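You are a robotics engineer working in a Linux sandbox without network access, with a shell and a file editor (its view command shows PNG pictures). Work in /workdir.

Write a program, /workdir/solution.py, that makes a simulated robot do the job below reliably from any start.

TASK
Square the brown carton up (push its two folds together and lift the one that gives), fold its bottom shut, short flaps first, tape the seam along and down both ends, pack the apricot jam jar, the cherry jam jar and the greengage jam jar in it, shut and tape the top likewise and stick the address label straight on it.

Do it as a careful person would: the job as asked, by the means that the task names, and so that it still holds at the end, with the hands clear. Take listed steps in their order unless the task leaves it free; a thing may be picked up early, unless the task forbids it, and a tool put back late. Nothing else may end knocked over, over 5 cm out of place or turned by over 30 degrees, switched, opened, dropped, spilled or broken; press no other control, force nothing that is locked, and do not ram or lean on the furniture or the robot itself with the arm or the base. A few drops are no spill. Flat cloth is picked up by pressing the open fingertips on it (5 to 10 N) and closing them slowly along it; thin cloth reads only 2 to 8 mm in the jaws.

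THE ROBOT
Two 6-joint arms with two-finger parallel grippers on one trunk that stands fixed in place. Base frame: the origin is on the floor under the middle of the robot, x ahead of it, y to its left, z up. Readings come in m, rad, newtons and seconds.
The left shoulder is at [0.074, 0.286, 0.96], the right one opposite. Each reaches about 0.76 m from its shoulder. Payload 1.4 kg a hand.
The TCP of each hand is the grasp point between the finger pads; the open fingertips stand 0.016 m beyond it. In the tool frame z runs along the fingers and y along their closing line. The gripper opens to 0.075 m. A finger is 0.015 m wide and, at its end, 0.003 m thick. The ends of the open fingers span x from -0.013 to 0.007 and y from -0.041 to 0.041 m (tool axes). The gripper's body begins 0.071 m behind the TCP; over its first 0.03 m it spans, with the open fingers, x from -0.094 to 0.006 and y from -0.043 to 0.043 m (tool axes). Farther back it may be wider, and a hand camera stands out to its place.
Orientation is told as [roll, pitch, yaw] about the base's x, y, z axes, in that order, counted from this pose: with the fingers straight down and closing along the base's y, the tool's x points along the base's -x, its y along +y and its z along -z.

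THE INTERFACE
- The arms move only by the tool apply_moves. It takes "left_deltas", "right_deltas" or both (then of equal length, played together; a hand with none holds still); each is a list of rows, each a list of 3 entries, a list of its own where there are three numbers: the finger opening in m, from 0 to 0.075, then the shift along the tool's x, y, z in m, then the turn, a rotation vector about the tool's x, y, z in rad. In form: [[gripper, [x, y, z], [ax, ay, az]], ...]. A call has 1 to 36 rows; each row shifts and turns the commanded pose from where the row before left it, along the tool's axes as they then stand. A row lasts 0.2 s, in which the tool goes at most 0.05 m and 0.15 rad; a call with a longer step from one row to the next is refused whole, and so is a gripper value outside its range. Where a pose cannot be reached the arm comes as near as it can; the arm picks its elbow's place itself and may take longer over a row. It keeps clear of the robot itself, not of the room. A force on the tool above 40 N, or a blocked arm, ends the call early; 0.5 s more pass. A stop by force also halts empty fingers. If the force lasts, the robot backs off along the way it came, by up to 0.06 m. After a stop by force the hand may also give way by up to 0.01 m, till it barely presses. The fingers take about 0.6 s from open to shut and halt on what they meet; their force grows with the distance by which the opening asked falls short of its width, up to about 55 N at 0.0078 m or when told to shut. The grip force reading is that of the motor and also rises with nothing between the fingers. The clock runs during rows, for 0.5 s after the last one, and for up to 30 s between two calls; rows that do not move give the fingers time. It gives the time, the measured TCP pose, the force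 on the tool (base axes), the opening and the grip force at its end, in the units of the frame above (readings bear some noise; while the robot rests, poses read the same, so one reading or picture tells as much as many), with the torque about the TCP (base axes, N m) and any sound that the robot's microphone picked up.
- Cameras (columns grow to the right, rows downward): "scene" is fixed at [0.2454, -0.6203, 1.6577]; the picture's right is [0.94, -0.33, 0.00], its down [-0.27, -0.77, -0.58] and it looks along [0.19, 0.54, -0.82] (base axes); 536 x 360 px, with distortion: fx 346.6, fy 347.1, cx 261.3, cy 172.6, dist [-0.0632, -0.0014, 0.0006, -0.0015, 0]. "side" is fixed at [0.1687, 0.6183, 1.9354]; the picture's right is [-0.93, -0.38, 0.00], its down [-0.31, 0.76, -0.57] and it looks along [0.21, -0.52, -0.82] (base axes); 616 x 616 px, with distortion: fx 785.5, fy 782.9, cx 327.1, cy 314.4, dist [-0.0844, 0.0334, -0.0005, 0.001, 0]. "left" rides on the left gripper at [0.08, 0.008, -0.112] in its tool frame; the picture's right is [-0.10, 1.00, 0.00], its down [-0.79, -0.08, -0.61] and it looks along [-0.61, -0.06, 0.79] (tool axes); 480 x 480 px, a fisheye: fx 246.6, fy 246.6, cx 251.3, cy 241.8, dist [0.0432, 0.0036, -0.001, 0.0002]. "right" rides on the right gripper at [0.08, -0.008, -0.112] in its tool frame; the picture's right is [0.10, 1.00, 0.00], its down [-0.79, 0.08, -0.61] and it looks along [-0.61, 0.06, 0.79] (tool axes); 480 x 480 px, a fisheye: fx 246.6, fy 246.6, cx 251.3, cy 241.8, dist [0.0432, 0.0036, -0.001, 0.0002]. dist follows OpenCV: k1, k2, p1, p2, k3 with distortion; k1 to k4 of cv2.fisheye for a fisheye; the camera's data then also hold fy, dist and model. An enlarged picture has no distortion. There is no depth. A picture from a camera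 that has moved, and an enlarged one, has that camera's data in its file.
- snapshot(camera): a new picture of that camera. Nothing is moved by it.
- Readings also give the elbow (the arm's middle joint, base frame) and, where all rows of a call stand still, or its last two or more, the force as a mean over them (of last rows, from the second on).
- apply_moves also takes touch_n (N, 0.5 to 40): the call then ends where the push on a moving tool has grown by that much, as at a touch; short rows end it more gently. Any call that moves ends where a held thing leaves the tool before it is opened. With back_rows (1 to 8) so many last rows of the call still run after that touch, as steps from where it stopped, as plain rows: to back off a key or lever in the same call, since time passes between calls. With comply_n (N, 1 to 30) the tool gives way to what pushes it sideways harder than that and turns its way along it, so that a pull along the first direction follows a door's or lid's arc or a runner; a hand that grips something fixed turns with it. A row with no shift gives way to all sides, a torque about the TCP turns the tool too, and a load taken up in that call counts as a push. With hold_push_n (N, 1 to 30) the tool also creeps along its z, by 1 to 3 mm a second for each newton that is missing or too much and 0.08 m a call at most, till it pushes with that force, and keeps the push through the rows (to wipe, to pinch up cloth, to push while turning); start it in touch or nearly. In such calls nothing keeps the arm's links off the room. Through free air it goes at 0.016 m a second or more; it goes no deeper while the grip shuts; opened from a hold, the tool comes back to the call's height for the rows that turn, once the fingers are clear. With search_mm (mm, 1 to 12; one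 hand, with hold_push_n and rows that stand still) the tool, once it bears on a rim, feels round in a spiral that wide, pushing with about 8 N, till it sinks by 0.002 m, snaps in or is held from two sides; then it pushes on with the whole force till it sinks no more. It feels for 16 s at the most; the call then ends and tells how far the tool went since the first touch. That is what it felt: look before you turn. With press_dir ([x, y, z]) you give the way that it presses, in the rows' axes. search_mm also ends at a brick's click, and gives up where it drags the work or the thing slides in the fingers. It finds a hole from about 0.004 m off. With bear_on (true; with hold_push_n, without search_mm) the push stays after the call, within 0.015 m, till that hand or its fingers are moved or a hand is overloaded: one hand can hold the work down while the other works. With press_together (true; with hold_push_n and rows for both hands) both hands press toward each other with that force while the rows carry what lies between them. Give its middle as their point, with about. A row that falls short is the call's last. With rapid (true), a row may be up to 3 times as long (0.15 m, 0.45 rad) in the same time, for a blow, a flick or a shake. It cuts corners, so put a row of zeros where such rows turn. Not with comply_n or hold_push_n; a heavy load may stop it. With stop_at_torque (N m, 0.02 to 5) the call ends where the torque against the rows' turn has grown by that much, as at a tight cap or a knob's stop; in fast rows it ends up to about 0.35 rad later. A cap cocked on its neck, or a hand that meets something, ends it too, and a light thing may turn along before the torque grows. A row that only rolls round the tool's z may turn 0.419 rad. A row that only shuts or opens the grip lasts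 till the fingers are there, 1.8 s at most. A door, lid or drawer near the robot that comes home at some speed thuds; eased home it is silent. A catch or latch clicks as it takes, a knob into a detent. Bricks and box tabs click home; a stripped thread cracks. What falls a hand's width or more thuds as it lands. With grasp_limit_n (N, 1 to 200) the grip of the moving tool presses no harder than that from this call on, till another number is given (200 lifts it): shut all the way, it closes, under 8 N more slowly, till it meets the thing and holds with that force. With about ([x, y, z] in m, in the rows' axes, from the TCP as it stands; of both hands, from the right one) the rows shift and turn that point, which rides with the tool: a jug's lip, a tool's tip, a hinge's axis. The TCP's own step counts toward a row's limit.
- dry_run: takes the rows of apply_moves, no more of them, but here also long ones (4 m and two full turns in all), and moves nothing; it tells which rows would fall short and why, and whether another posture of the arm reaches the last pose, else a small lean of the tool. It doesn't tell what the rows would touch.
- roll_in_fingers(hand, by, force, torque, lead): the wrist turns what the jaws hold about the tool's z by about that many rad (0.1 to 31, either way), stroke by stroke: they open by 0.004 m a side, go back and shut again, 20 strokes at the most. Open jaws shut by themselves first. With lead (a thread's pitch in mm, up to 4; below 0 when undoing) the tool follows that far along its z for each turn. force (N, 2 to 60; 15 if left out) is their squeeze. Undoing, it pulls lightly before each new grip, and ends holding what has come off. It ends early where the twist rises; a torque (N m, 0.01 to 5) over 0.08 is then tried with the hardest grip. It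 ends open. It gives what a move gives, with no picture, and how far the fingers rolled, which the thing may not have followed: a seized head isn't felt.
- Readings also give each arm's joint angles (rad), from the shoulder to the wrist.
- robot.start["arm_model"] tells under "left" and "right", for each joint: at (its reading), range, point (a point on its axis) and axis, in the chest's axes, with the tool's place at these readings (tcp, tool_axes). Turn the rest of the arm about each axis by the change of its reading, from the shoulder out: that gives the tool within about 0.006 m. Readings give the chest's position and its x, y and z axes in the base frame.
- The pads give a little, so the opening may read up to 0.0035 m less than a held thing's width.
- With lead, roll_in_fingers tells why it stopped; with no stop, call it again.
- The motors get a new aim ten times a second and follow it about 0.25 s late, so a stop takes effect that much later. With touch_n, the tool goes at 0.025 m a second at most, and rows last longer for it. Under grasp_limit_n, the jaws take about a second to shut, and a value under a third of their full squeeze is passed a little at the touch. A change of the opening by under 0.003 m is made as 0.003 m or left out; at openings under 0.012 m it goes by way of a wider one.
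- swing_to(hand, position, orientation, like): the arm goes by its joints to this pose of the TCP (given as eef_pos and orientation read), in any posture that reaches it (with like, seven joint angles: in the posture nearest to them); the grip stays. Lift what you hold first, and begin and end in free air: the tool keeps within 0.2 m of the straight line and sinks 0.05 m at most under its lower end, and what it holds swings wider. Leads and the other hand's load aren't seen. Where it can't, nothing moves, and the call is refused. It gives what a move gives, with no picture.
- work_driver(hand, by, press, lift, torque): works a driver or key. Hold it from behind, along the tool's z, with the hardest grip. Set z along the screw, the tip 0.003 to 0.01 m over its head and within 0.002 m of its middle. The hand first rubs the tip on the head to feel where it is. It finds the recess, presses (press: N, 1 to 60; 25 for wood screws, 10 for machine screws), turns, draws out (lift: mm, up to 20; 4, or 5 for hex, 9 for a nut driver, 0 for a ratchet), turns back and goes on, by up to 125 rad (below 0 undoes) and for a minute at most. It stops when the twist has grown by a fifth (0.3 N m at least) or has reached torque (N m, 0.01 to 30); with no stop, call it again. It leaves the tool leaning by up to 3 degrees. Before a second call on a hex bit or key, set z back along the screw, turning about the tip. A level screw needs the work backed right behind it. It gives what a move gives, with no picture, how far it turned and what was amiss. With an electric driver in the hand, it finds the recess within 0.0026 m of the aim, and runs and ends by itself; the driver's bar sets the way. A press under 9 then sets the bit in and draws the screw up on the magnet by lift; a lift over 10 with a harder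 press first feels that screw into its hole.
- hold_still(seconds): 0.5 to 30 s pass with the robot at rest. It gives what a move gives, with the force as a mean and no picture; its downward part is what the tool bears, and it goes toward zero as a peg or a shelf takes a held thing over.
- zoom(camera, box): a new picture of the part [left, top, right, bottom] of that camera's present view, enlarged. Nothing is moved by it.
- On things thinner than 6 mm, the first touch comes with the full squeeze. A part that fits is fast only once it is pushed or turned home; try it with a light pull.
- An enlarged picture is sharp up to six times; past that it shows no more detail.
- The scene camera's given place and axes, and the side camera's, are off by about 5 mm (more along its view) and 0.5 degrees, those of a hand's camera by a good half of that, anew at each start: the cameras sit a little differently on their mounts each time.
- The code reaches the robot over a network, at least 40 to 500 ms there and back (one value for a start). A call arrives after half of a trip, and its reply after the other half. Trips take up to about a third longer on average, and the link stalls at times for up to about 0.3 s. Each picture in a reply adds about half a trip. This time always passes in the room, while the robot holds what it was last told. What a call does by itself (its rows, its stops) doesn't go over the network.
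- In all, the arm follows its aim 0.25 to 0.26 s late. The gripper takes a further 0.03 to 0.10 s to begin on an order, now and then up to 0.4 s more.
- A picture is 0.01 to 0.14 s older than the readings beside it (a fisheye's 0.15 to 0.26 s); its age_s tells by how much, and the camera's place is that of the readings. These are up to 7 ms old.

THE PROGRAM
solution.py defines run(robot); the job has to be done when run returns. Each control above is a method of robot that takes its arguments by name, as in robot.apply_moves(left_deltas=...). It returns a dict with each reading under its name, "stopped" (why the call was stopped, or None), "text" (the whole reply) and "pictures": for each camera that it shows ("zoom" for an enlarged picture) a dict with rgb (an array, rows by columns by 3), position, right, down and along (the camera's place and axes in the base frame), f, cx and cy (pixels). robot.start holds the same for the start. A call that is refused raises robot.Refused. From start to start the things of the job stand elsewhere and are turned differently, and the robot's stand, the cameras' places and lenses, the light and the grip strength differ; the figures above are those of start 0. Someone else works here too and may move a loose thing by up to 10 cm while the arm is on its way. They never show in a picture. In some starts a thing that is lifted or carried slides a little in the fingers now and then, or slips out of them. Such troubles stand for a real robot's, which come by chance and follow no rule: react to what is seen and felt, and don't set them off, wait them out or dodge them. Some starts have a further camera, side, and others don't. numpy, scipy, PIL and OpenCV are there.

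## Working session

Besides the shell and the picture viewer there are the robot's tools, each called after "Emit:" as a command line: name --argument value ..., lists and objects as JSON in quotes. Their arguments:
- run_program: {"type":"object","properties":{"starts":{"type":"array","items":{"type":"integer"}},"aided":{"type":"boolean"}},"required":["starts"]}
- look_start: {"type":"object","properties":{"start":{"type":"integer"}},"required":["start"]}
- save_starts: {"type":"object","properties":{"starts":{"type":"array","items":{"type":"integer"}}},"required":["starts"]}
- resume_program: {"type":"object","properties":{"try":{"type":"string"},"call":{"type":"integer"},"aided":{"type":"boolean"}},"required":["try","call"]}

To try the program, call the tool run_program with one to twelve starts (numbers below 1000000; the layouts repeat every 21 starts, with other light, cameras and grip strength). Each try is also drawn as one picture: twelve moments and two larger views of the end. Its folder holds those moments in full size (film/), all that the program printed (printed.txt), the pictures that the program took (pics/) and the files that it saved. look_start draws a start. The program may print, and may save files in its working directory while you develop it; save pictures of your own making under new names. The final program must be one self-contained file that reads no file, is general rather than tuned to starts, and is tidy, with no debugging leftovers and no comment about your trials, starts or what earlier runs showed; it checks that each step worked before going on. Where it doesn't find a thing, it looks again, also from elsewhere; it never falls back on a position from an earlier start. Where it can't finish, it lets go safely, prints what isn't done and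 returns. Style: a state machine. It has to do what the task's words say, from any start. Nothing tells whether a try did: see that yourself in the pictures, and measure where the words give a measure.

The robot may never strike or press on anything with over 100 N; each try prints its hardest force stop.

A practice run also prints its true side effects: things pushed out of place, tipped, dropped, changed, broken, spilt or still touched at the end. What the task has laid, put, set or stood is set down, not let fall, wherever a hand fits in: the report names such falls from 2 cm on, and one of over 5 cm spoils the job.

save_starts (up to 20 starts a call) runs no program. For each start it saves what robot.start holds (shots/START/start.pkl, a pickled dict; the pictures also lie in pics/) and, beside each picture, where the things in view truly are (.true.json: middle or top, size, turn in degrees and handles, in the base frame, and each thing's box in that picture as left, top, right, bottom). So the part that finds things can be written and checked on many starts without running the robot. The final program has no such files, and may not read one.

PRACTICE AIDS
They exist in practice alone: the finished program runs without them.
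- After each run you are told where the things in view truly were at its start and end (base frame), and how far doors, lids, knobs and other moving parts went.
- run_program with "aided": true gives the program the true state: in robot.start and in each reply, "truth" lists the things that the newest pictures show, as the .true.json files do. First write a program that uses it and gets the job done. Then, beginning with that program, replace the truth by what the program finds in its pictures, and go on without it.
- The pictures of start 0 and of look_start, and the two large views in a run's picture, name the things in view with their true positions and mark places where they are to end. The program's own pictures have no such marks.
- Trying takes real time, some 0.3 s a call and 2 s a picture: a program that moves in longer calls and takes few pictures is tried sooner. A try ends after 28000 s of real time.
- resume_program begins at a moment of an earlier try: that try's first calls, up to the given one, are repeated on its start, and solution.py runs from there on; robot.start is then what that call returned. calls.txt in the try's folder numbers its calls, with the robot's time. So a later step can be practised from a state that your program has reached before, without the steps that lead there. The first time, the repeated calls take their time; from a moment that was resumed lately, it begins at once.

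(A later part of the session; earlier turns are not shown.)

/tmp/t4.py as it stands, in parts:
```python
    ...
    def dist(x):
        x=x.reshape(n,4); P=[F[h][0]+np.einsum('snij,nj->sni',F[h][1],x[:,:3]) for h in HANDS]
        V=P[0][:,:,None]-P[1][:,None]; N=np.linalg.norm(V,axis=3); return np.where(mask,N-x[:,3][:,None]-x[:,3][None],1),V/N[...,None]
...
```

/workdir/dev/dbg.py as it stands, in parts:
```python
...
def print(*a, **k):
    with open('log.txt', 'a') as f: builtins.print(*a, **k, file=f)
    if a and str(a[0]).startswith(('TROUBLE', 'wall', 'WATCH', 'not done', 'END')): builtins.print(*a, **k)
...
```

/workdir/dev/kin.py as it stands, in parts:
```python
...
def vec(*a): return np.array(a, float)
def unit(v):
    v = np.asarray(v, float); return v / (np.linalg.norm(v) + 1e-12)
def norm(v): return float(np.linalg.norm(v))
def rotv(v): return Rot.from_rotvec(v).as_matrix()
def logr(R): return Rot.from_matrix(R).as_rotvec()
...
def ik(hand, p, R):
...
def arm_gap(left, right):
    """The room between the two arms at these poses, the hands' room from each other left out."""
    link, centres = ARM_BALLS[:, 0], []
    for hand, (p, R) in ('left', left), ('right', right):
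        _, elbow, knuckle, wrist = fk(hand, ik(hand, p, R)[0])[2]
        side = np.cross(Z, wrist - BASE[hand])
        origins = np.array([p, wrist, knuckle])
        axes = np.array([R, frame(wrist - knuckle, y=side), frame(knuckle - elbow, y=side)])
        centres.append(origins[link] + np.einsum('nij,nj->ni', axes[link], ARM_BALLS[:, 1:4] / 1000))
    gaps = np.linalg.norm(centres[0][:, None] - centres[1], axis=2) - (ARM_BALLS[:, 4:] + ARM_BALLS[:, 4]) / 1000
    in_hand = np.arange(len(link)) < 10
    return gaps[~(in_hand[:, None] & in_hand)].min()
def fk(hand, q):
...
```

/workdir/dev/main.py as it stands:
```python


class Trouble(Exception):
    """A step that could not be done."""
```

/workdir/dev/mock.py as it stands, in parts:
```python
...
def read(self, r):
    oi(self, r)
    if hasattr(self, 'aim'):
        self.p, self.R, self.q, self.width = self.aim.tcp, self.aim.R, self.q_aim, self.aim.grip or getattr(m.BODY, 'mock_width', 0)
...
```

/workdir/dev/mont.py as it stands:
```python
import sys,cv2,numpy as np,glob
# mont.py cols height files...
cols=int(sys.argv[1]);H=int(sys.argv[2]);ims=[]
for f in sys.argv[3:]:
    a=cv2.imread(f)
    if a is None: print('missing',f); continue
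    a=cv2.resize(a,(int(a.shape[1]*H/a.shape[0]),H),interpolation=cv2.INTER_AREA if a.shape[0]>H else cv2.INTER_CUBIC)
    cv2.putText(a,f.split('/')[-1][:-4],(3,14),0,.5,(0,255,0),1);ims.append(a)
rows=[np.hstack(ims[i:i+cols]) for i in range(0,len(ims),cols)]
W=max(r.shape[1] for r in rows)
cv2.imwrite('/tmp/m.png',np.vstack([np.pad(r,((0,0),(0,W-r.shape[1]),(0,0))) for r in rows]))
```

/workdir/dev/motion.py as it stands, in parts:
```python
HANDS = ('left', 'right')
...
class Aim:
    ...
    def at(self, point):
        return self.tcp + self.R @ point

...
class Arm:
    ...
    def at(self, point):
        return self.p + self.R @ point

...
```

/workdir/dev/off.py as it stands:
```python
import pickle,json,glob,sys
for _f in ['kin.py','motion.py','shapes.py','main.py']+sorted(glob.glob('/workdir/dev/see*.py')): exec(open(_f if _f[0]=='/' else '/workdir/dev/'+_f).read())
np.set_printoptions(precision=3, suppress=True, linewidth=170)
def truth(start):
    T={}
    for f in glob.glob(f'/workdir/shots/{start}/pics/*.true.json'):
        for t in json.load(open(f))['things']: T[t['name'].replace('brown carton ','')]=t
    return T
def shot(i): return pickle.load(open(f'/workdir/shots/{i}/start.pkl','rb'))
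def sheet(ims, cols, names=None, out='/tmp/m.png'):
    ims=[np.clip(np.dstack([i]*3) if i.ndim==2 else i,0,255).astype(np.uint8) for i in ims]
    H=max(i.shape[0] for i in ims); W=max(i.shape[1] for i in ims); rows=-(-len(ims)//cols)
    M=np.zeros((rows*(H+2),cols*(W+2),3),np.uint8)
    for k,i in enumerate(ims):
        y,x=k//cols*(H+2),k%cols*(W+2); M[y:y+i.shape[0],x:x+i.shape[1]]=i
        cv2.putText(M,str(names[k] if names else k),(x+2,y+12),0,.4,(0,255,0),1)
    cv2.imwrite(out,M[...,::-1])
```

View /tmp/m.png

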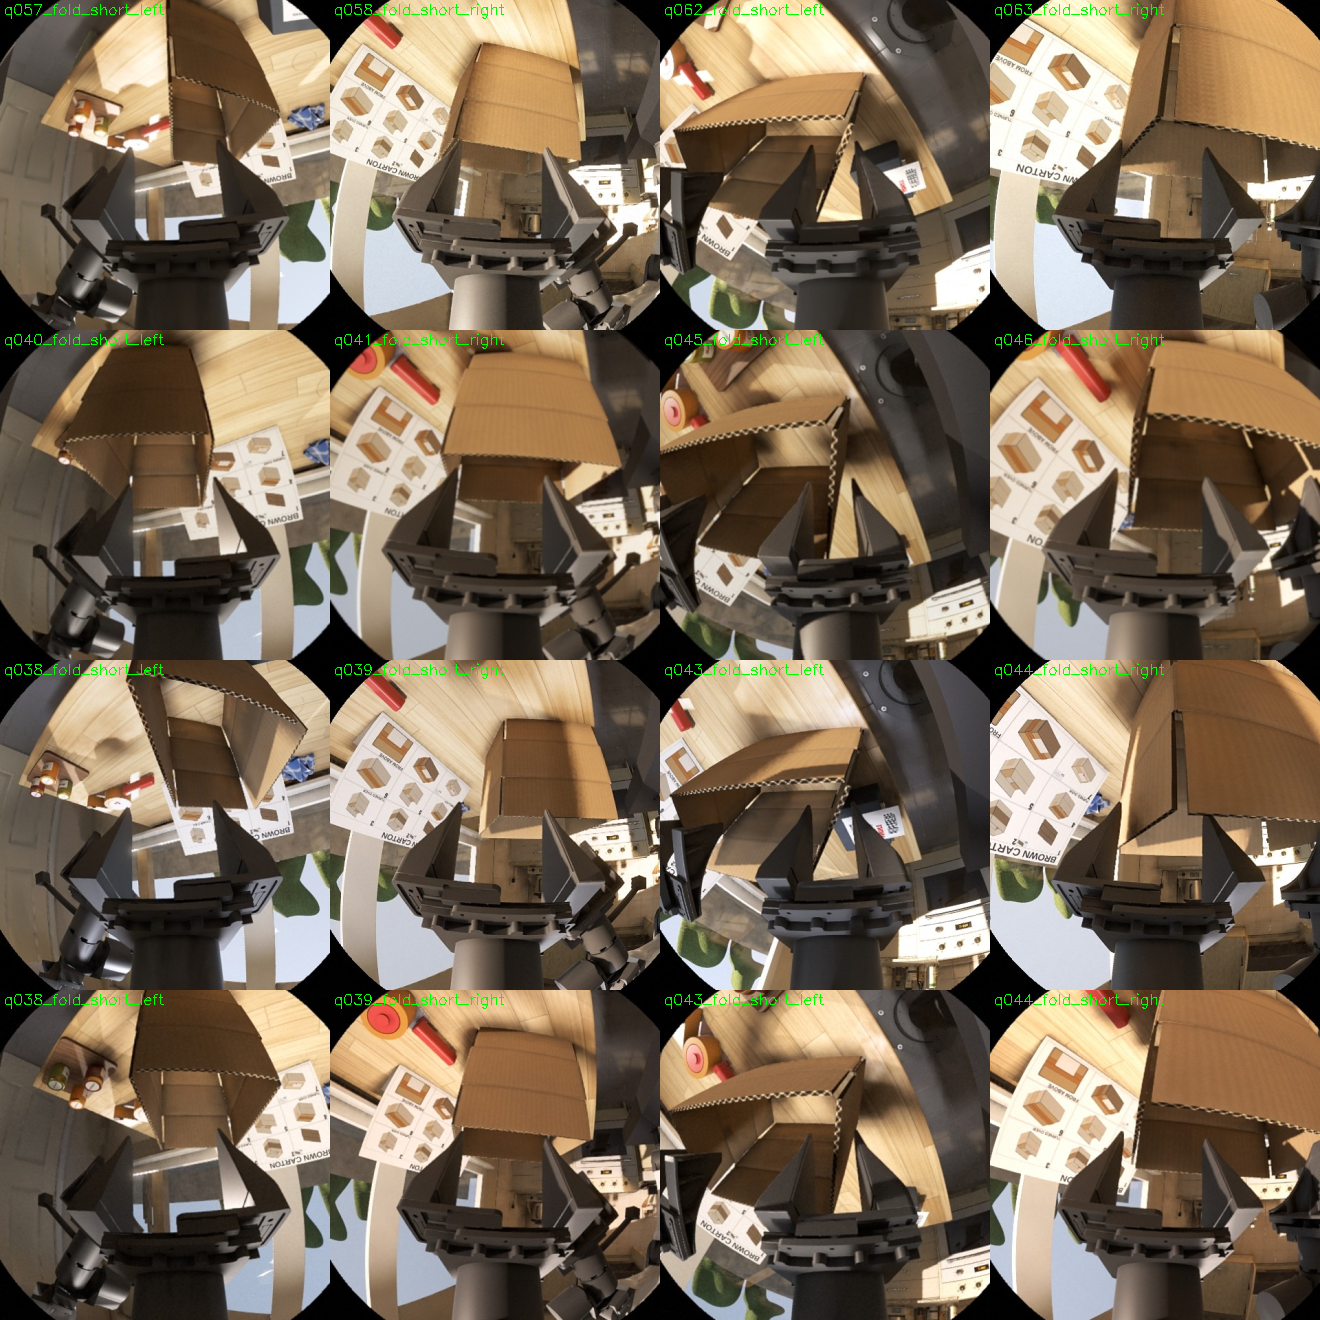

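```bash
cd /workdir/runs; ls 091_start3/*.pkl | xargs -n1 basename | tr '\n' ' '; python3 - <<'E'
import pickle,glob
f=sorted(glob.glob('/workdir/runs/091_start3/q*fold_short_left.pkl'))[0]
p,T,h,TT=pickle.load(open(f,'rb'))
print({k:v for k,v in p.items() if k not in('rgb','clear')})
for k,t in TT.items(): print(k,{a:b for a,b in t.items() if a not in ('name','box')})
E
```

```text
q002_survey_scene.pkl q003_survey_right.pkl q004_survey_left.pkl q005_survey_side.pkl q007_pry_right.pkl q011_pry_left.pkl q012_pry_right.pkl q026_square_left.pkl q030_square_left.pkl q038_stand_scene.pkl q040_fold_short_left.pkl q041_fold_short_right.pkl q045_fold_short_left.pkl q046_fold_short_right.pkl q056_fold_long_left.pkl q069_fold_long_left.pkl q079_fetch_gun_scene.pkl q083_fetch_gun_right.pkl q091_aim_gun_left.pkl q095_aim_gun_left.pkl q099_aim_gun_left.pkl q146_tape_scene.pkl state_21.pkl state_30.pkl state_38.pkl state_5.pkl state_52.pkl state_78.pkl state_87.pkl state_99.pkl {'position': array([0.2578, 0.1094, 1.0984]), 'right': array([0.5698, 0.8199, 0.0563]), 'down': array([ 0.228 , -0.2234,  0.9477]), 'along': array([ 0.7896, -0.5271, -0.3142]), 'f': 246.6, 'cx': 251.3, 'cy': 241.8, 'fy': 246.6, 'dist': array([ 0.0432,  0.0036, -0.001 ,  0.0002]), 'model': 'fisheye', 'age_s': 0.236}
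brown carton {'centre': [0.384, 0.011, 0.864], 'size': [0.21, 0.096, 0.004], 'yaw': -28.0, 'tilt': 90, 'foot_top_z': [0.816, 0.912]}
apricot jam jar {'centre': [0.346, -0.297, 0.782], 'size': [0.052, 0.052, 0.06], 'yaw': -89.0, 'tilt': 0, 'foot_top_z': [0.752, 0.812]}
inside {'top': [0.42, 0.078, 0.906], 'size': [0.198, 0.138], 'yaw': -28.0}
cherry jam jar {'centre': [0.348, -0.407, 0.782], 'size': [0.052, 0.052, 0.06], 'yaw': -89.0, 'tilt': 0, 'foot_top_z': [0.752, 0.812]}
greengage jam jar {'centre': [0.432, -0.351, 0.782], 'size': [0.052, 0.052, 0.06], 'yaw': -89.0, 'tilt': 0, 'foot_top_z': [0.752, 0.812]}
address label {'centre': [0.348, 0.296, 0.815], 'size': [0.076, 0.114, 0.0], 'yaw': -113.0, 'tilt': 0, 'foot_top_z': [0.814, 0.816]}
jam board {'centre': [0.387, -0.351, 0.746], 'size': [0.2, 0.17, 0.012], 'yaw': -89.0, 'tilt': 0, 'foot_top_z': [0.74, 0.752]}
front bottom flap {'centre': [0.384, 0.01, 0.95], 'handles': [[0.353, 0.026, 0.98]], 'moves': 'turns', 'axis': [-0.88, 0.47, 0.0], 'pivot': [0.384, 0.01, 0.912], 'now': -0.7, 'shut_open': [90.0, 0.0]}
left bottom flap {'centre': [0.347, 0.113, 0.946], 'handles': [[0.365, 0.128, 0.976]], 'moves': 'turns', 'axis': [0.74, 0.67, 0.0], 'pivot': [0.347, 0.114, 0.908], 'now': 1.3, 'shut_open': [90.0, 0.0]}
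back bottom flap {'centre': [0.498, 0.117, 0.95], 'handles': [[0.53, 0.104, 0.98]], 'moves': 'turns', 'axis': [0.88, -0.47, 0.0], 'pivot': [0.497, 0.114, 0.912], 'now': -5.3, 'shut_open': [90.0, 0.0]}
right bottom flap {'centre': [0.534, 0.011, 0.946], 'handles': [[0.516, -0.005, 0.976]], 'moves': 'turns', 'axis': [-0.74, -0.67, 0.0], 'pivot': [0.534, 0.011, 0.908], 'now': 0.4, 'shut_open': [90.0, 0.0]}
left wall {'centre': [0.347, 0.114, 0.864], 'moves': 'turns', 'axis': [0.0, 0.0, 1.0], 'pivot': [0.404, 0.163, 0.864], 'now': 70.4, 'shut_open': [90.0, 0.0]}
back wall {'centre': [0.497, 0.115, 0.864], 'moves': 'turns', 'axis': [0.0, 0.0, 1.0], 'pivot': [0.588, 0.063, 0.864], 'now': 109.6, 'shut_open': [90.0, 0.0]}
label feeder {'centre': [0.372, 0.285, 0.777], 'size': [0.12, 0.118, 0.075], 'yaw': -113.0, 'tilt': 0, 'foot_top_z': [0.74, 0.815]}
left top flap {'centre': [0.34, 0.122, 0.783], 'handles': [[0.334, 0.128, 0.754]], 'moves': 'turns', 'axis': [-0.74, -0.67, 0.0], 'pivot': [0.347, 0.114, 0.82], 'now': -16.2, 'shut_open': [90.0, 0.0]}
back top flap {'centre': [0.497, 0.115, 0.778], 'handles': [[0.497, 0.115, 0.748]], 'moves': 'turns', 'axis': [-0.88, 0.47, 0.0], 'pivot': [0.497, 0.115, 0.816], 'now': 0.1, 'shut_open': [90.0, 0.0]}
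front top flap {'centre': [0.386, 0.015, 0.778], 'handles': [[0.388, 0.018, 0.748]], 'moves': 'turns', 'axis': [0.88, -0.47, 0.0], 'pivot': [0.384, 0.011, 0.815], 'now': 7.3, 'shut_open': [90.0, 0.0]}
right wall {'centre': [0.534, 0.012, 0.864], 'moves': 'turns', 'axis': [0.0, 0.0, 1.0], 'pivot': [0.477, -0.038, 0.864], 'now': 70.4, 'shut_open': [90.0, 0.0]}
carton leaflet {'centre': [0.824, -0.012, 0.873], 'size': [0.42, 0.193, 0.265], 'yaw': -97.0, 'tilt': 0, 'foot_top_z': [0.74, 1.005]}
```

```bash
cd /workdir/runs; python3 ../dev/mont.py 4 330 $(ls 091_start3/q*.jpg | grep -v "fold_short" | head -20)
```

```text
(no output)
```

View /tmp/m.png

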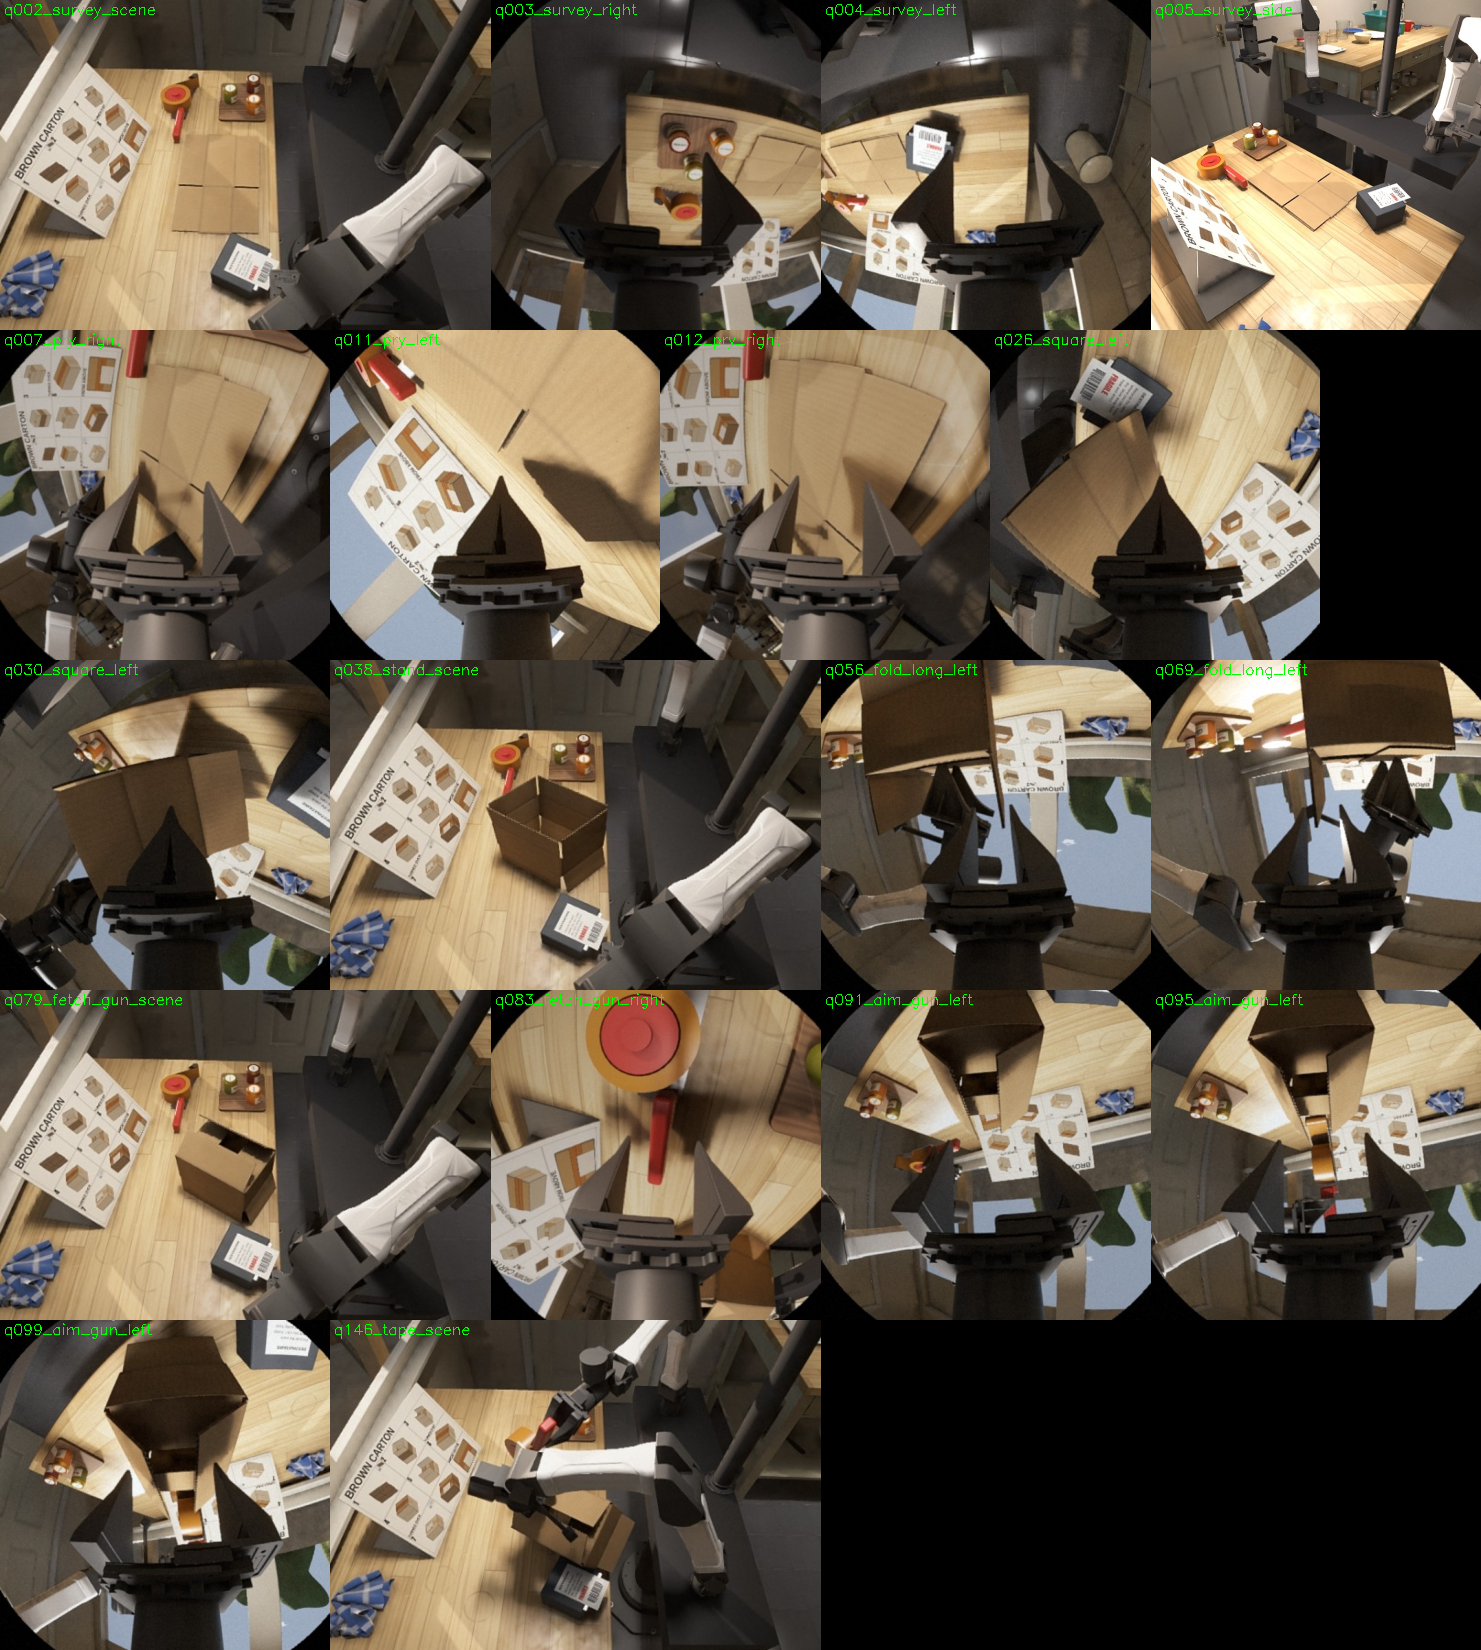

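```bash
mkdir -p /tmp/cal; cd /workdir/dev; cat > ba0.py <<'E'
exec(open('/workdir/dev/off.py').read())
import os
def bearings(cam, uv):
    K=np.array([[cam['f'],0,cam['cx']],[0,cam.get('fy',cam['f']),cam['cy']],[0,0,1]])
    xy=(uv-K[:2,2])/np.diag(K)[:2]
    if cam.get('model')=='fisheye':
        r=np.hypot(*xy.T)+1e-9; k=cam['dist']; ts=np.linspace(0,1.6,400); t=np.interp(r,ts*(1+ts**2*(k[0]+ts**2*(k[1]+ts**2*(k[2]+ts**2*k[3])))),ts)
        return np.column_stack([xy*(np.sin(t)/r)[:,None],np.cos(t)])
    xy=cv2.undistortPoints(uv[:,None].astype(np.float64),K,np.array(cam['dist']))[:,0]
    b=np.column_stack([xy,np.ones(len(xy))]); return b/np.linalg.norm(b,axis=1,keepdims=True)
sift=cv2.SIFT_create(2500,contrastThreshold=.015)
def feats(p):
    g=cv2.cvtColor(p['rgb'],cv2.COLOR_RGB2GRAY); g=cv2.createCLAHE(2.,(4,4)).apply(g)
    k,d=sift.detectAndCompute(g,p['clear']); d=np.sqrt(d/d.sum(1,keepdims=True))
    return bearings(p,np.array([x.pt for x in k])-.25),d
def axes(p): return np.column_stack([p['right'],p['down'],p['along']])
def match(a,b):
    S=a['d']@b['d'].T
    B1,B2=a['b']@axes(a['p']).T,b['b']@axes(b['p']).T; t=b['p']['position']-a['p']['position']
    n=np.cross(unit(t),B1); gate=np.abs(n@B2.T)<.16 if norm(t)>.08 else B1@B2.T>.9
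    S=np.where(gate,S,0); j=S.argmax(1); s=np.partition(S,-2,axis=1)[:,-2:]
    ok=((1-s[:,1])<.62*(1-s[:,0]))&(S.argmax(0)[j]==np.arange(len(j)))&(s[:,1]>.85)
    i=np.nonzero(ok)[0]; j=j[i]
    if len(i)<12: return None
    x1,x2=a['b'][i],b['b'][j]
    E,m=cv2.findEssentialMat(x1[:,:2]/x1[:,2:],x2[:,:2]/x2[:,2:],np.eye(3),cv2.RANSAC,.999,.008)
    if m is None or m.sum()<12: return None
    m=m[:,0]>0; return i[m],j[m]
if __name__=='__main__':
  for s in map(int,sys.argv[1:]):
    V=[]
    for f in sorted(glob.glob(f'/workdir/runs/091_start{s}/q*.pkl')):
        p,T,h,TT=pickle.load(open(f,'rb')); cam=f[:-4].split('_')[-1]
        if cam in('scene','side') and 'survey' not in f: continue
        b,d=feats(p); V.append(dict(name=os.path.basename(f)[1:-4],cam=cam,p=p,b=b,d=d,h=h.get(cam)))
    M={}
    for i in range(len(V)):
        for j in range(i):
            m=match(V[j],V[i])
            if m: M[j,i]=m
    for v in V: del v['d']
    pickle.dump((V,M),open(f'/tmp/cal/m{s}.pkl','wb'))
    print(s,' '.join(f"{v['name'][:3]}{v['cam'][:2]}:{len(v['b'])}/{sum(len(m[0]) for k,m in M.items() if i in k)}" for i,v in enumerate(V)))
E
python3 -c "import cv2;print(cv2.__version__)"; time (timeout 300 python3 ba0.py 0 1 3 5 8 & timeout 300 python3 ba0.py 10 12 15 17 19; wait)
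```

```text
4.12.0
0 002sc:1937/506 003ri:1293/18 004le:863/47 005si:2357/634 007ri:1660/1028 011le:1192/713 012ri:1628/915 024ri:1663/1039 028le:1044/723 029ri:1668/929 043le:1392/523 047le:1138/283 057le:1141/284 058ri:1652/833 062le:1145/134 063ri:1547/616 075le:961/538 088le:874/341
1 002sc:1609/151 003ri:714/27 004le:1148/18 005si:2336/250 007ri:932/579 011le:1523/314 012ri:852/491 026le:1475/327 030le:1409/211 040le:1399/196 041ri:908/439 045le:1411/65 046ri:670/403 056le:1248/339 069le:1011/130
3 002sc:1862/616 003ri:1119/0 004le:1456/62 005si:2384/114 007ri:1647/972 011le:1682/470 012ri:1448/738 026le:1697/761 030le:1514/289 040le:1544/452 041ri:1603/831 045le:1462/204 046ri:1579/686 056le:1561/590 069le:1425/206 083ri:1620/234 091le:1667/1090 095le:1587/1017 099le:1602/686
5 002sc:1907/244 003ri:825/63 004le:1191/0 005si:2154/534 007ri:1442/769 011le:1658/409 012ri:1172/654 026le:1604/429 030le:1527/164 040le:1484/363 041ri:1136/520 045le:1228/0 046ri:1144/495 057le:1225/455 070le:1350/207
8 002sc:1943/508 003ri:1124/100 004le:1303/88 005si:2293/496 007ri:1605/768 011le:1735/449 012ri:1512/712 024le:1695/656 028le:1569/246 038le:1558/513 039ri:1517/513 043le:1462/222 044ri:1550/571 055le:1295/661 068le:1444/273
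10 002sc:1914/78 003ri:902/13 004le:863/45 005si:2188/599 007ri:1070/426 011le:1002/423 012ri:1075/521 026le:1533/664 030le:1090/154 040le:1172/529 041ri:1503/402 045le:1077/85 046ri:1293/345 058le:924/690 070le:1051/490
12 002sc:1999/92 003ri:747/31 004le:878/92 005si:2349/138 007ri:1259/695 011le:1346/407 012ri:1045/490 026le:1694/687 030le:1147/299 040le:1232/880 041ri:1096/426 045le:1136/81 046ri:1028/351 056le:951/642 069le:754/63 083ri:876/79 091le:1211/1158 095le:1273/1199 099le:1203/730
15 002sc:1714/204 003ri:1047/154 004le:1251/79 005si:2202/670 007ri:1527/1174 011le:1621/629 012ri:1433/1102 026le:1700/887 030le:1357/325 040le:1544/1032 041ri:1496/884 045le:1306/94 046ri:1479/967 057le:1158/616 070le:805/506 084ri:1451/407 091le:1630/1413 095le:1624/1368 098le:1363/647
17 002sc:1836/118 003ri:812/64 004le:1174/96 005si:2329/83 007ri:1210/656 011le:1582/347 012ri:987/521 026le:1683/474 030le:1359/185 040le:1490/451 041ri:1166/372 045le:1257/67 046ri:1103/339 058le:1334/505
19 002sc:1849/165 003ri:1013/31 004le:852/50 005si:2386/611 007ri:1447/466 011le:944/248 012ri:1230/434 024le:1509/482 028le:1138/144 038le:1281/215 039ri:1259/416 043le:1106/108 044ri:1114/294 056le:896/254
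real	1m38.971s
user	3m14.517s
sys	0m1.732s
```

```bash
cd /workdir/dev; cat > ba1.py <<'E'
exec(open('/workdir/dev/off.py').read())
from scipy.sparse import coo_matrix
from scipy.sparse.csgraph import connected_components
def axes(p): return np.column_stack([p['right'],p['down'],p['along']])
def skew(v):
    S=np.zeros(v.shape+(3,)); S[...,0,1],S[...,0,2],S[...,1,2]=-v[...,2],v[...,1],-v[...,0]; return S-np.swapaxes(S,-1,-2)
def twists(hand,q,c):
    p,R,(sh,el,j4,w)=fk(hand,q); G=np.zeros((6,6)); loc=R.T@(c-p)
    for j in range(6):
        p2,R2,_=fk(hand,q+np.eye(6)[j]*1e-5); G[:3,j]=(p2+R2@loc-c)/1e-5; G[3:,j]=logr(R2@R.T)/1e-5
    return G
def torques(hand,q):
    def U(q):
        p,R,(sh,el,j4,w)=fk(hand,q)
        return 9.81*(1.2*(sh+el)[2]/2+1.0*(el+j4)[2]/2+.4*j4[2]+.4*w[2]+.75*(p+R@vec(-.04,0,-.095))[2])
    return np.array([-(U(q+e*1e-5)-U(q))/1e-5 for e in np.eye(6)])
def load(s):
    V,M=pickle.load(open(f'/tmp/cal/m{s}.pkl','rb')); off=np.cumsum([0]+[len(v['b']) for v in V])
    a=np.concatenate([off[i]+m[0] for (i,j),m in M.items()]); b=np.concatenate([off[j]+m[1] for (i,j),m in M.items()])
    n,lab=connected_components(coo_matrix((np.ones(len(a)),(a,b)),shape=(off[-1],)*2),directed=False)
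    cnt=np.bincount(lab); keep=np.nonzero((cnt[lab]>=2)&(cnt[lab]<=len(V)))[0]
    view=np.searchsorted(off,keep,'right')-1; pt=np.unique(lab[keep],return_inverse=True)[1]
    rays=np.concatenate([v['b']@axes(v['p']).T for v in V])[keep]
    for v in V:
        if v['h']: v['q']=ik(v['cam'],*v['h'][:2])[0]; v['G']=twists(v['cam'],v['q'],v['p']['position']); v['tau']=torques(v['cam'],v['q'])
    return V,view,pt,rays
def solve(V,view,pt,rays,G,sig,th=None):
    n=pt.max()+1; C0=np.array([v['p']['position'] for v in V]); th=np.zeros(len(sig)) if th is None else th
    w=np.ones(len(pt)); dist=np.ones(len(pt))
    for scale in [.06,.04,.03,.02,.015,.01,.007,.005,.004,.003,.003,.003,.003,.003]:
        d=(G@th).reshape(-1,6); C=(C0+d[:,:3])[view]; B=np.einsum('nij,nj->ni',rotv(d[:,3:])[view],rays)
        T=np.eye(3)-B[:,:,None]*B[:,None]
        for _ in range(3):
            k=(w/dist**2)[:,None,None]*T; A=np.zeros((n,3,3)); np.add.at(A,pt,k); y=np.zeros((n,3)); np.add.at(y,pt,np.einsum('nij,nj->ni',k,C))
            A+=1e-7*np.eye(3); P=np.linalg.solve(A,y[...,None])[...,0]
            D=P[pt]-C; dist=np.maximum(np.linalg.norm(D,axis=1),.1); r=np.einsum('nij,nj->ni',T,D)/dist[:,None]
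            e=np.linalg.norm(r,axis=1); good=np.einsum('ni,ni->n',D,B)>.12
            w=good/(1+(e/scale)**2)**2+1e-6
        Jp=T/dist[:,None,None]; Jc=np.concatenate([-Jp,skew(B)],2); ww=w/(scale*.7)**2
        A=np.zeros((n,3,3)); np.add.at(A,pt,np.einsum('n,nki,nkj->nij',ww,Jp,Jp)); A+=1e-2*np.eye(3)
        Wm=np.zeros((n,len(V),3,6)); np.add.at(Wm,(pt,view),np.einsum('n,nki,nkj->nij',ww,Jp,Jc)); Wm=Wm.transpose(0,2,1,3).reshape(n,3,-1)
        H=np.zeros((len(V),6,6)); np.add.at(H,view,np.einsum('n,nki,nkj->nij',ww,Jc,Jc)); g=np.zeros((len(V),6)); np.add.at(g,view,np.einsum('n,nki,nk->ni',ww,Jc,r))
        gp=np.zeros((n,3)); np.add.at(gp,pt,np.einsum('n,nki,nk->ni',ww,Jp,r))
        from scipy.linalg import block_diag
        AW=np.linalg.solve(A,Wm).reshape(3*n,-1); H=block_diag(*H)-Wm.reshape(3*n,-1).T@AW; g=g.ravel()-AW.T@gp.ravel()
        HH=G.T@H@G+np.diag(sig**-2.); th=th-np.linalg.solve(HH,G.T@g+th/sig**2)
    return th,np.linalg.inv(HH),e,w,P,H
def model(V,free,flex=0):
    nv=len(V); cols=[];sig=[];names=[]
    def add(name,s,f):
        c=np.zeros((nv,6))
        for i,v in enumerate(V):
            x=f(i,v)
            if x is not None: c[i]=x
        cols.append(c.ravel()); sig.append(s); names.append(name)
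    for h in HANDS:
        for j in range(6): add(f'{h[0]}{j+1}',.025,lambda i,v: v['G'][:,j] if v['cam']==h else None)
    for j in range(6): add(f'c{j+1}',flex*(.003,.003,.003,.02,.02,.02)[j]+1e-9,lambda i,v: v['G'][:,j]*v['tau'][j] if v['h'] else None)
    for h in HANDS+('scene','side'):
        for j in range(6): add(f'm{h}{j}',(.003 if j<3 else .004) if h in HANDS else (.005 if j<3 else .007),lambda i,v: (np.r_[axes(v['p'])[:,j],0,0,0] if j<3 else np.r_[0,0,0,axes(v['p'])[:,j-3]]) if v['cam']==h else None)
    for k in range(nv):
        for j in range(6): add(f'f{k}',free*(.3,.5,.5,1,1,1)[j]+1e-9,lambda i,v: v['G'][:,j] if i==k and v['h'] else None)
    return np.column_stack(cols),np.array(sig)
if __name__=='__main__':
  for s in map(int,sys.argv[1:]):
    V,view,pt,rays=load(s)
    for free,flex in (0,0),(0,1),(.01,1):
        G,sig=model(V,free,flex); th,S,e,w,P,H=solve(V,view,pt,rays,G,sig)
        print(s,free,flex,'inl %.2f med %.2f mrad'%((e<.005).mean(),np.median(e)*1e3),'L',np.round(th[:6]*1e3),'R',np.round(th[6:12]*1e3),'flex',np.round(th[12:18]*1e3,1))
    d=(G@th).reshape(-1,6)
    for i,v in enumerate(V):
        if v['h'] and len(sys.argv)<4: print('  ',v['name'].ljust(22),(w[view==i]>.3).sum(),np.round(d[i]*1e3),'free',np.round(th[42+6*i:48+6*i]*1e3),'tau',np.round(v['tau'][1:],1))
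E
time timeout 300 python3 ba1.py 12 3
```

```text
12 0 0 inl 0.55 med 3.76 mrad L [ 13.  -1. -60.  37.  -6.  98.] R [-56. -70.  49.   8. -59. -27.] flex [ 0.  0.  0.  0. -0. -0.]
12 0 1 inl 0.57 med 3.19 mrad L [ 31. -44. -44.  -4.   5. 103.] R [-61. -93.  45. -24. -77. -16.] flex [ 0.   3.5  7.4 21.2 32.3 -9.2]
12 0.01 1 inl 0.72 med 1.22 mrad L [  0.  -4.  14. -35.  -0.  84.] R [-22.   6.   8. -15. -51.  17.] flex [ 0.  -0.5  0.2 10.3  6.5 -1.2]
   003_survey_right       23 [  3.   4.  -6.  35. -50. -52.] free [ -1.  -2.  -3. -13.  -4.  14.] tau [ 5.1  5.  -0.  -0.   0. ]
   004_survey_left        45 [  3.  -5.  -5.  13. -26.  91.] free [-0. -0.  1. -0. -3.  4.] tau [ 5.1  5.  -0.  -0.  -0. ]
   007_pry_right          229 [  0.  -3. -11.  25.  55. -15.] free [-6.  4.  2.  8. -4.  4.] tau [ 6.2  5.1  0.6 -0.3  0. ]
   011_pry_left           143 [  2.  -2.   5. -50.  22.  69.] free [-2. -2.  3.  6.  4. -0.] tau [10.5  4.6  0.9  0.1 -0. ]
   012_pry_right          151 [-1. -1. -7. 32. 35.  1.] free [ 5. -3.  1. -1.  5. -5.] tau [ 7.4  3.5  0.7 -0.3  0. ]
   026_square_left        222 [ -2.  -3.  -3. -21. -35.  80.] free [ 1.  1. -0. -5.  3. -5.] tau [ 7.6  5.2  0.2 -0.1  0. ]
   030_square_left        96 [  3.  -6.   1. -32.  25.  80.] free [ -3.   1.  -6. -12.   3.  14.] tau [ 3.6  5.4  0.6  0.3 -0. ]
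   040_fold_short_left    240 [ -2.  -5.  -2. -52.  14.  71.] free [-0. -1.  3.  6. -1. -0.] tau [ 6.7  5.7  0.7 -0.1  0. ]
   041_fold_short_right   134 [-1.  1. -1. 44. 23. -9.] free [-0. -2. -1.  0.  2. -5.] tau [ 6.8  5.6  0.6  0.2 -0. ]
   045_fold_short_left    20 [  5.  -3.   1. -27.  -5.  86.] free [ 1. -1.  1.  3. -1.  1.] tau [ 6.9  5.4  0.3  0.  -0. ]
   046_fold_short_right   113 [  1.   1.  -3.  46.  28. -14.] free [ 3.  2.  0.  0. -0. -4.] tau [10.9  5.2  0.4  0.1 -0. ]
   056_fold_long_left     156 [ -2.  -6.   0. -83.  26.  11.] free [  1.   0.  -3.  -5. -10.  -3.] tau [ 1.8  5.8  1.3 -0.   0. ]
   069_fold_long_left     25 [ -3.  -5.  -1. -83.  34.  31.] free [ 0. -1.  0. -1.  0. -2.] tau [ 3.7  5.7  1.1 -0.1  0. ]
   083_fetch_gun_right    51 [ -4.  -6.  -9.  59.  16. -20.] free [-1.  0.  1.  4. -7. -2.] tau [12.5  5.4  0.4 -0.1  0. ]
   091_aim_gun_left       324 [ -1.  -6.  -2. -53.   9.  78.] free [-1. -1.  3. -0.  3.  2.] tau [ 6.3  5.7  0.7 -0.  -0. ]
   095_aim_gun_left       334 [ -1.  -7.  -2. -52.  12.  77.] free [-1.  3. -2.  3.  2.  2.] tau [ 6.3  5.7  0.7 -0.  -0. ]
   099_aim_gun_left       221 [ -2.  -7.  -3. -42.   4.  78.] free [ 4.  3.  1.  1. -0.  1.] tau [ 6.9  5.6  0.5 -0.   0. ]
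3 0 0 inl 0.66 med 2.10 mrad L [ -4.   2. -11.  -5. -15. -13.] R [-12.   6.  -2.  -3. -30. -14.] flex [ 0.  0.  0.  0.  0. -0.]
3 0 1 inl 0.66 med 1.94 mrad L [  5.  -9.  -5. -19. -13. -13.] R [-18.  -3. -11.   6. -22.  -1.] flex [  0.    0.9   2.3   7.5  29.  -12.8]
3 0.01 1 inl 0.72 med 1.32 mrad L [ -1.  -1.   7. -22. -11. -10.] R [ -2.  -9.  14.   3. -14. -23.] flex [ 0.  -0.7  0.1 -5.3  2.8 -0.7]
   003_survey_right       0 [-6. -3. -2. 13. -5. 21.] free [0. 0. 0. 0. 0. 0.] tau [ 5.1  5.  -0.  -0.   0. ]
   004_survey_left        22 [  1.   4.  -1.  -8. -35.  -7.] free [ -0.  -1.  -1.   0. -11.   1.] tau [ 5.1  5.  -0.  -0.  -0. ]
   007_pry_right          298 [ 4. -5.  2. -8. 11. 22.] free [-2.  0. -3.  3. -2.  0.] tau [ 5.5  5.1  0.6 -0.3  0. ]
   011_pry_left           155 [ -3.   4.   2.  -8. -30.  -5.] free [-1. -1.  3.  1.  3.  2.] tau [10.3  4.6  0.9  0.1 -0. ]
   012_pry_right          206 [  4.  -5.   3. -11.   7.  27.] free [-0. -2.  1.  0. -0. -5.] tau [ 6.9  3.5  0.7 -0.2  0. ]
   026_square_left        230 [  4.   1.   2. -23. -17. -12.] free [ 1. -1. -1.  1. -2. -0.] tau [ 7.7  5.2  0.2 -0.1  0. ]
   030_square_left        102 [  3.   4.  -2. -19. -36. -11.] free [ 1.  1. -1. -7. -5.  2.] tau [ 3.7  5.3  0.6  0.3 -0. ]
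   040_fold_short_left    129 [  1.   3.   1. -18. -15. -20.] free [ 1.  1.  4.  1. -1. -4.] tau [ 6.9  5.7  0.7 -0.   0. ]
   041_fold_short_right   244 [  1.  -5.  -2.   5. -14.  20.] free [-0. -1. -0. -5.  3.  2.] tau [6.8 5.6 0.6 0.1 0. ]
   045_fold_short_left    62 [ -2.   1.   4. -13. -23.  -3.] free [-1. -1. -2. -0.  5.  5.] tau [ 5.8  5.4  0.3  0.  -0. ]
   046_fold_short_right   184 [ 2. -5. -1.  2. -6. 27.] free [ 1.  3.  2.  2.  0. -3.] tau [11.5  5.6  0.7  0.1  0. ]
   056_fold_long_left     182 [  2.   4.   2.  -5. -30. -12.] free [-1.  0. -3.  3.  1.  0.] tau [ 1.5  6.   1.2  0.1 -0. ]
   069_fold_long_left     60 [  1.   3.   1. -11. -22. -24.] free [  2.   1.   0.  -4.  -4. -12.] tau [ 2.2  5.9  1.2 -0.1  0. ]
   083_fetch_gun_right    78 [ 3. -2.  2. 13.  3. 24.] free [ 1. -0.  1.  1. -4.  2.] tau [12.1  5.3  0.3 -0.1  0. ]
   091_aim_gun_left       300 [  2.   3.   0. -17. -20. -11.] free [ 0.  0.  2. -0.  4.  2.] tau [ 5.1  5.7  0.8 -0.  -0. ]
   095_aim_gun_left       312 [  2.   2.   1. -17. -19. -11.] free [ 0.  2. -1.  2.  4.  2.] tau [ 5.1  5.7  0.8 -0.  -0. ]
   099_aim_gun_left       135 [  3.   3.   1. -20. -19.  -9.] free [-2.  0.  0. -0.  4.  1.] tau [ 6.4  5.6  0.5 -0.  -0. ]
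real	0m2.556s
user	0m4.604s
sys	0m0.171s
```

```bash
cd /workdir/dev; python3 - <<'E'
s=open('ba1.py').read()
s=s.replace("""        from scipy.linalg import block_diag
""","""        from scipy.linalg import block_diag
        if scale<.011:
            dz=P[:,2]-.74; sz=np.sqrt(np.linalg.inv(A)[:,2,2]); on=(sz<.006)&(P[:,0]>.25)&(P[:,0]<1.1)&(np.abs(P[:,1])<.6)
            wz=on/(1+(dz/np.maximum(scale*1.2,1.5*sz))**2)**2/.003**2; A[:,2,2]+=wz; gp[:,2]+=wz*dz; solve.dz=dz[on&(np.abs(dz)<.03)]
""").replace("return th,np.linalg.inv(HH),e,w,P,H","solve.g=g; solve.d=d.ravel(); return th,np.linalg.inv(HH),e,w,P,H")
open('ba1.py','w').write(s)
E
cat > ba2.py <<'E'
__name__='x'; exec(open('/workdir/dev/ba1.py').read())
D={}
for s in 0,1,3,5,8,10,12,15,17,19:
    V,view,pt,rays=load(s)
    G,sig=model(V,.012,0); th,S,e,w,P,H=solve(V,view,pt,rays,G,sig)
    print(s,'inl %.2f med %.2f'%((e<.005).mean(),np.median(e)*1e3),'L',np.round(th[:6]*1e3),'R',np.round(th[6:12]*1e3),'sd',np.round(np.sqrt(np.diag(S))[:6]*1e3),'dz',len(solve.dz),np.round(np.percentile(solve.dz,[25,50,75])*1e3))
    for v in V: v.pop('b'); v['p']={k:x for k,x in v['p'].items() if k not in('rgb','clear')}
    D[s]=V,H,H@solve.d-solve.g
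pickle.dump(D,open('/tmp/cal/D.pkl','wb'))
E
timeout 300 python3 ba2.py
cat > ba3.py <<'E'
__name__='x'; exec(open('/workdir/dev/ba1.py').read())
from scipy.optimize import minimize
D=pickle.load(open('/tmp/cal/D.pkl','rb')); Q=[]
for s,(V,H,y) in D.items():
    G,sig=model(V,1,0); nv=len(V); F=np.zeros((nv*6,10))
    for i,v in enumerate(V):
        if v['h']:
            for j in range(1,6): F[6*i:6*i+6,j-1]=v['G'][:,j]*v['tau'][j]; F[6*i:6*i+6,4+j]=v['G'][:,j]*np.tanh(v['tau'][j]/.08)
    Q.append((G,sig,H*.5,y*.5,F,nv))
def nll(x,show=False):
    tot=0; A=np.diag(np.array([.003,.003,.03,.03,.03,.01,.01,.02,.02,.001])**-2.); b=np.zeros(10)
    for G,sig,H,y,F,nv in Q:
        sig=sig.copy(); sig[:12]=np.tile(np.exp(x[:6]),2); sig[42:]=np.tile(np.exp(x[6:12]),nv); Gs=G*sig
        K=Gs.T@H@Gs+np.eye(len(sig)); Ki=np.linalg.inv(K); u=Gs.T@y; HF=H@F; U=Gs.T@HF
        tot+=np.linalg.slogdet(K)[1]-u@Ki@u; A+=F.T@HF-U.T@Ki@U; b+=F.T@y-U.T@Ki@u
    c=np.linalg.solve(A,b)
    if show: print('flex',c[:5]*1e3,'lash',c[5:]*1e3,'\nsd',np.sqrt(np.diag(np.linalg.inv(A)))*1e3)
    return (tot-b@c+np.linalg.slogdet(A)[1])/2
r=minimize(nll,np.log([.02]*6+[.004]*6),method='L-BFGS-B',options=dict(maxiter=25,eps=1e-3)); print(np.exp(r.x)*1e3); nll(r.x,True)
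E
OMP_NUM_THREADS=1 timeout 300 python3 ba3.py
```

```text
0 inl 0.69 med 1.20 L [-14.  -2.   7.  -9. -20. -10.] R [  7. -12.  15. -31.   7.   6.] sd [5. 5. 7. 7. 5. 6.] dz 237 [-1.  1. 11.]
1 inl 0.74 med 0.96 L [ -4.   2.   4. -13.  16.  47.] R [  8.   5.   4. -43.   1.  39.] sd [5. 6. 8. 8. 6. 7.] dz 125 [-5.  4. 13.]
3 inl 0.72 med 1.33 L [ -0.  -1.   9. -25. -10. -10.] R [ -3.  -8.  14.  -3. -18. -21.] sd [4. 5. 7. 6. 5. 6.] dz 277 [-1.  0. 11.]
5 inl 0.78 med 0.88 L [-25.   9.  -8.  33. -26.  -1.] R [ 12.   3.   1. -24.  -1.  25.] sd [5. 7. 9. 9. 6. 7.] dz 161 [-1.  1. 11.]
8 inl 0.76 med 0.90 L [ -6.  -1.  11. -26.  -4.   8.] R [ -3.   4.   6. -27. -14.  -6.] sd [4. 6. 7. 7. 5. 6.] dz 178 [-4.  3. 10.]
10 inl 0.80 med 0.83 L [-14.   1.   8. -11. -35.   4.] R [ -9.   8.  -1.  38.   8. -14.] sd [5. 6. 8. 7. 6. 6.] dz 162 [-1.  1. 11.]
12 inl 0.72 med 1.25 L [  3.  -9.  17. -28.   2.  85.] R [-22.   2.   8. -11. -52.  16.] sd [4. 5. 7. 6. 5. 6.] dz 290 [-0.  1. 11.]
15 inl 0.71 med 1.34 L [-25.   1.  10.  43.  23.  52.] R [ 32.   5.  -6. -16.   4. -20.] sd [3. 4. 6. 6. 5. 6.] dz 382 [-2.  1.  8.]
17 inl 0.78 med 0.89 L [-21.   2.  12.  55. -32.  21.] R [12.  5. 11. 15. -3. 11.] sd [4. 6. 8. 7. 6. 7.] dz 179 [-0.  1. 10.]
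19 inl 0.76 med 0.89 L [13. -2.  3. -0. 40.  4.] R [-6.  8. -9. 16. -4. 27.] sd [5. 6. 8. 8. 5. 7.] dz 172 [-0.  2. 12.]
[15.589  1.773  2.505 29.41  23.335 30.028  3.278  1.287  0.862  4.185  3.632  2.567]
flex [  0.512   0.637   6.019  -4.305 -55.274] lash [-3.049  2.132  3.293  3.427 -0.757] 
sd [ 0.118  0.472  1.646  8.415 25.451  1.9    2.917  1.467  1.678  0.976]
```

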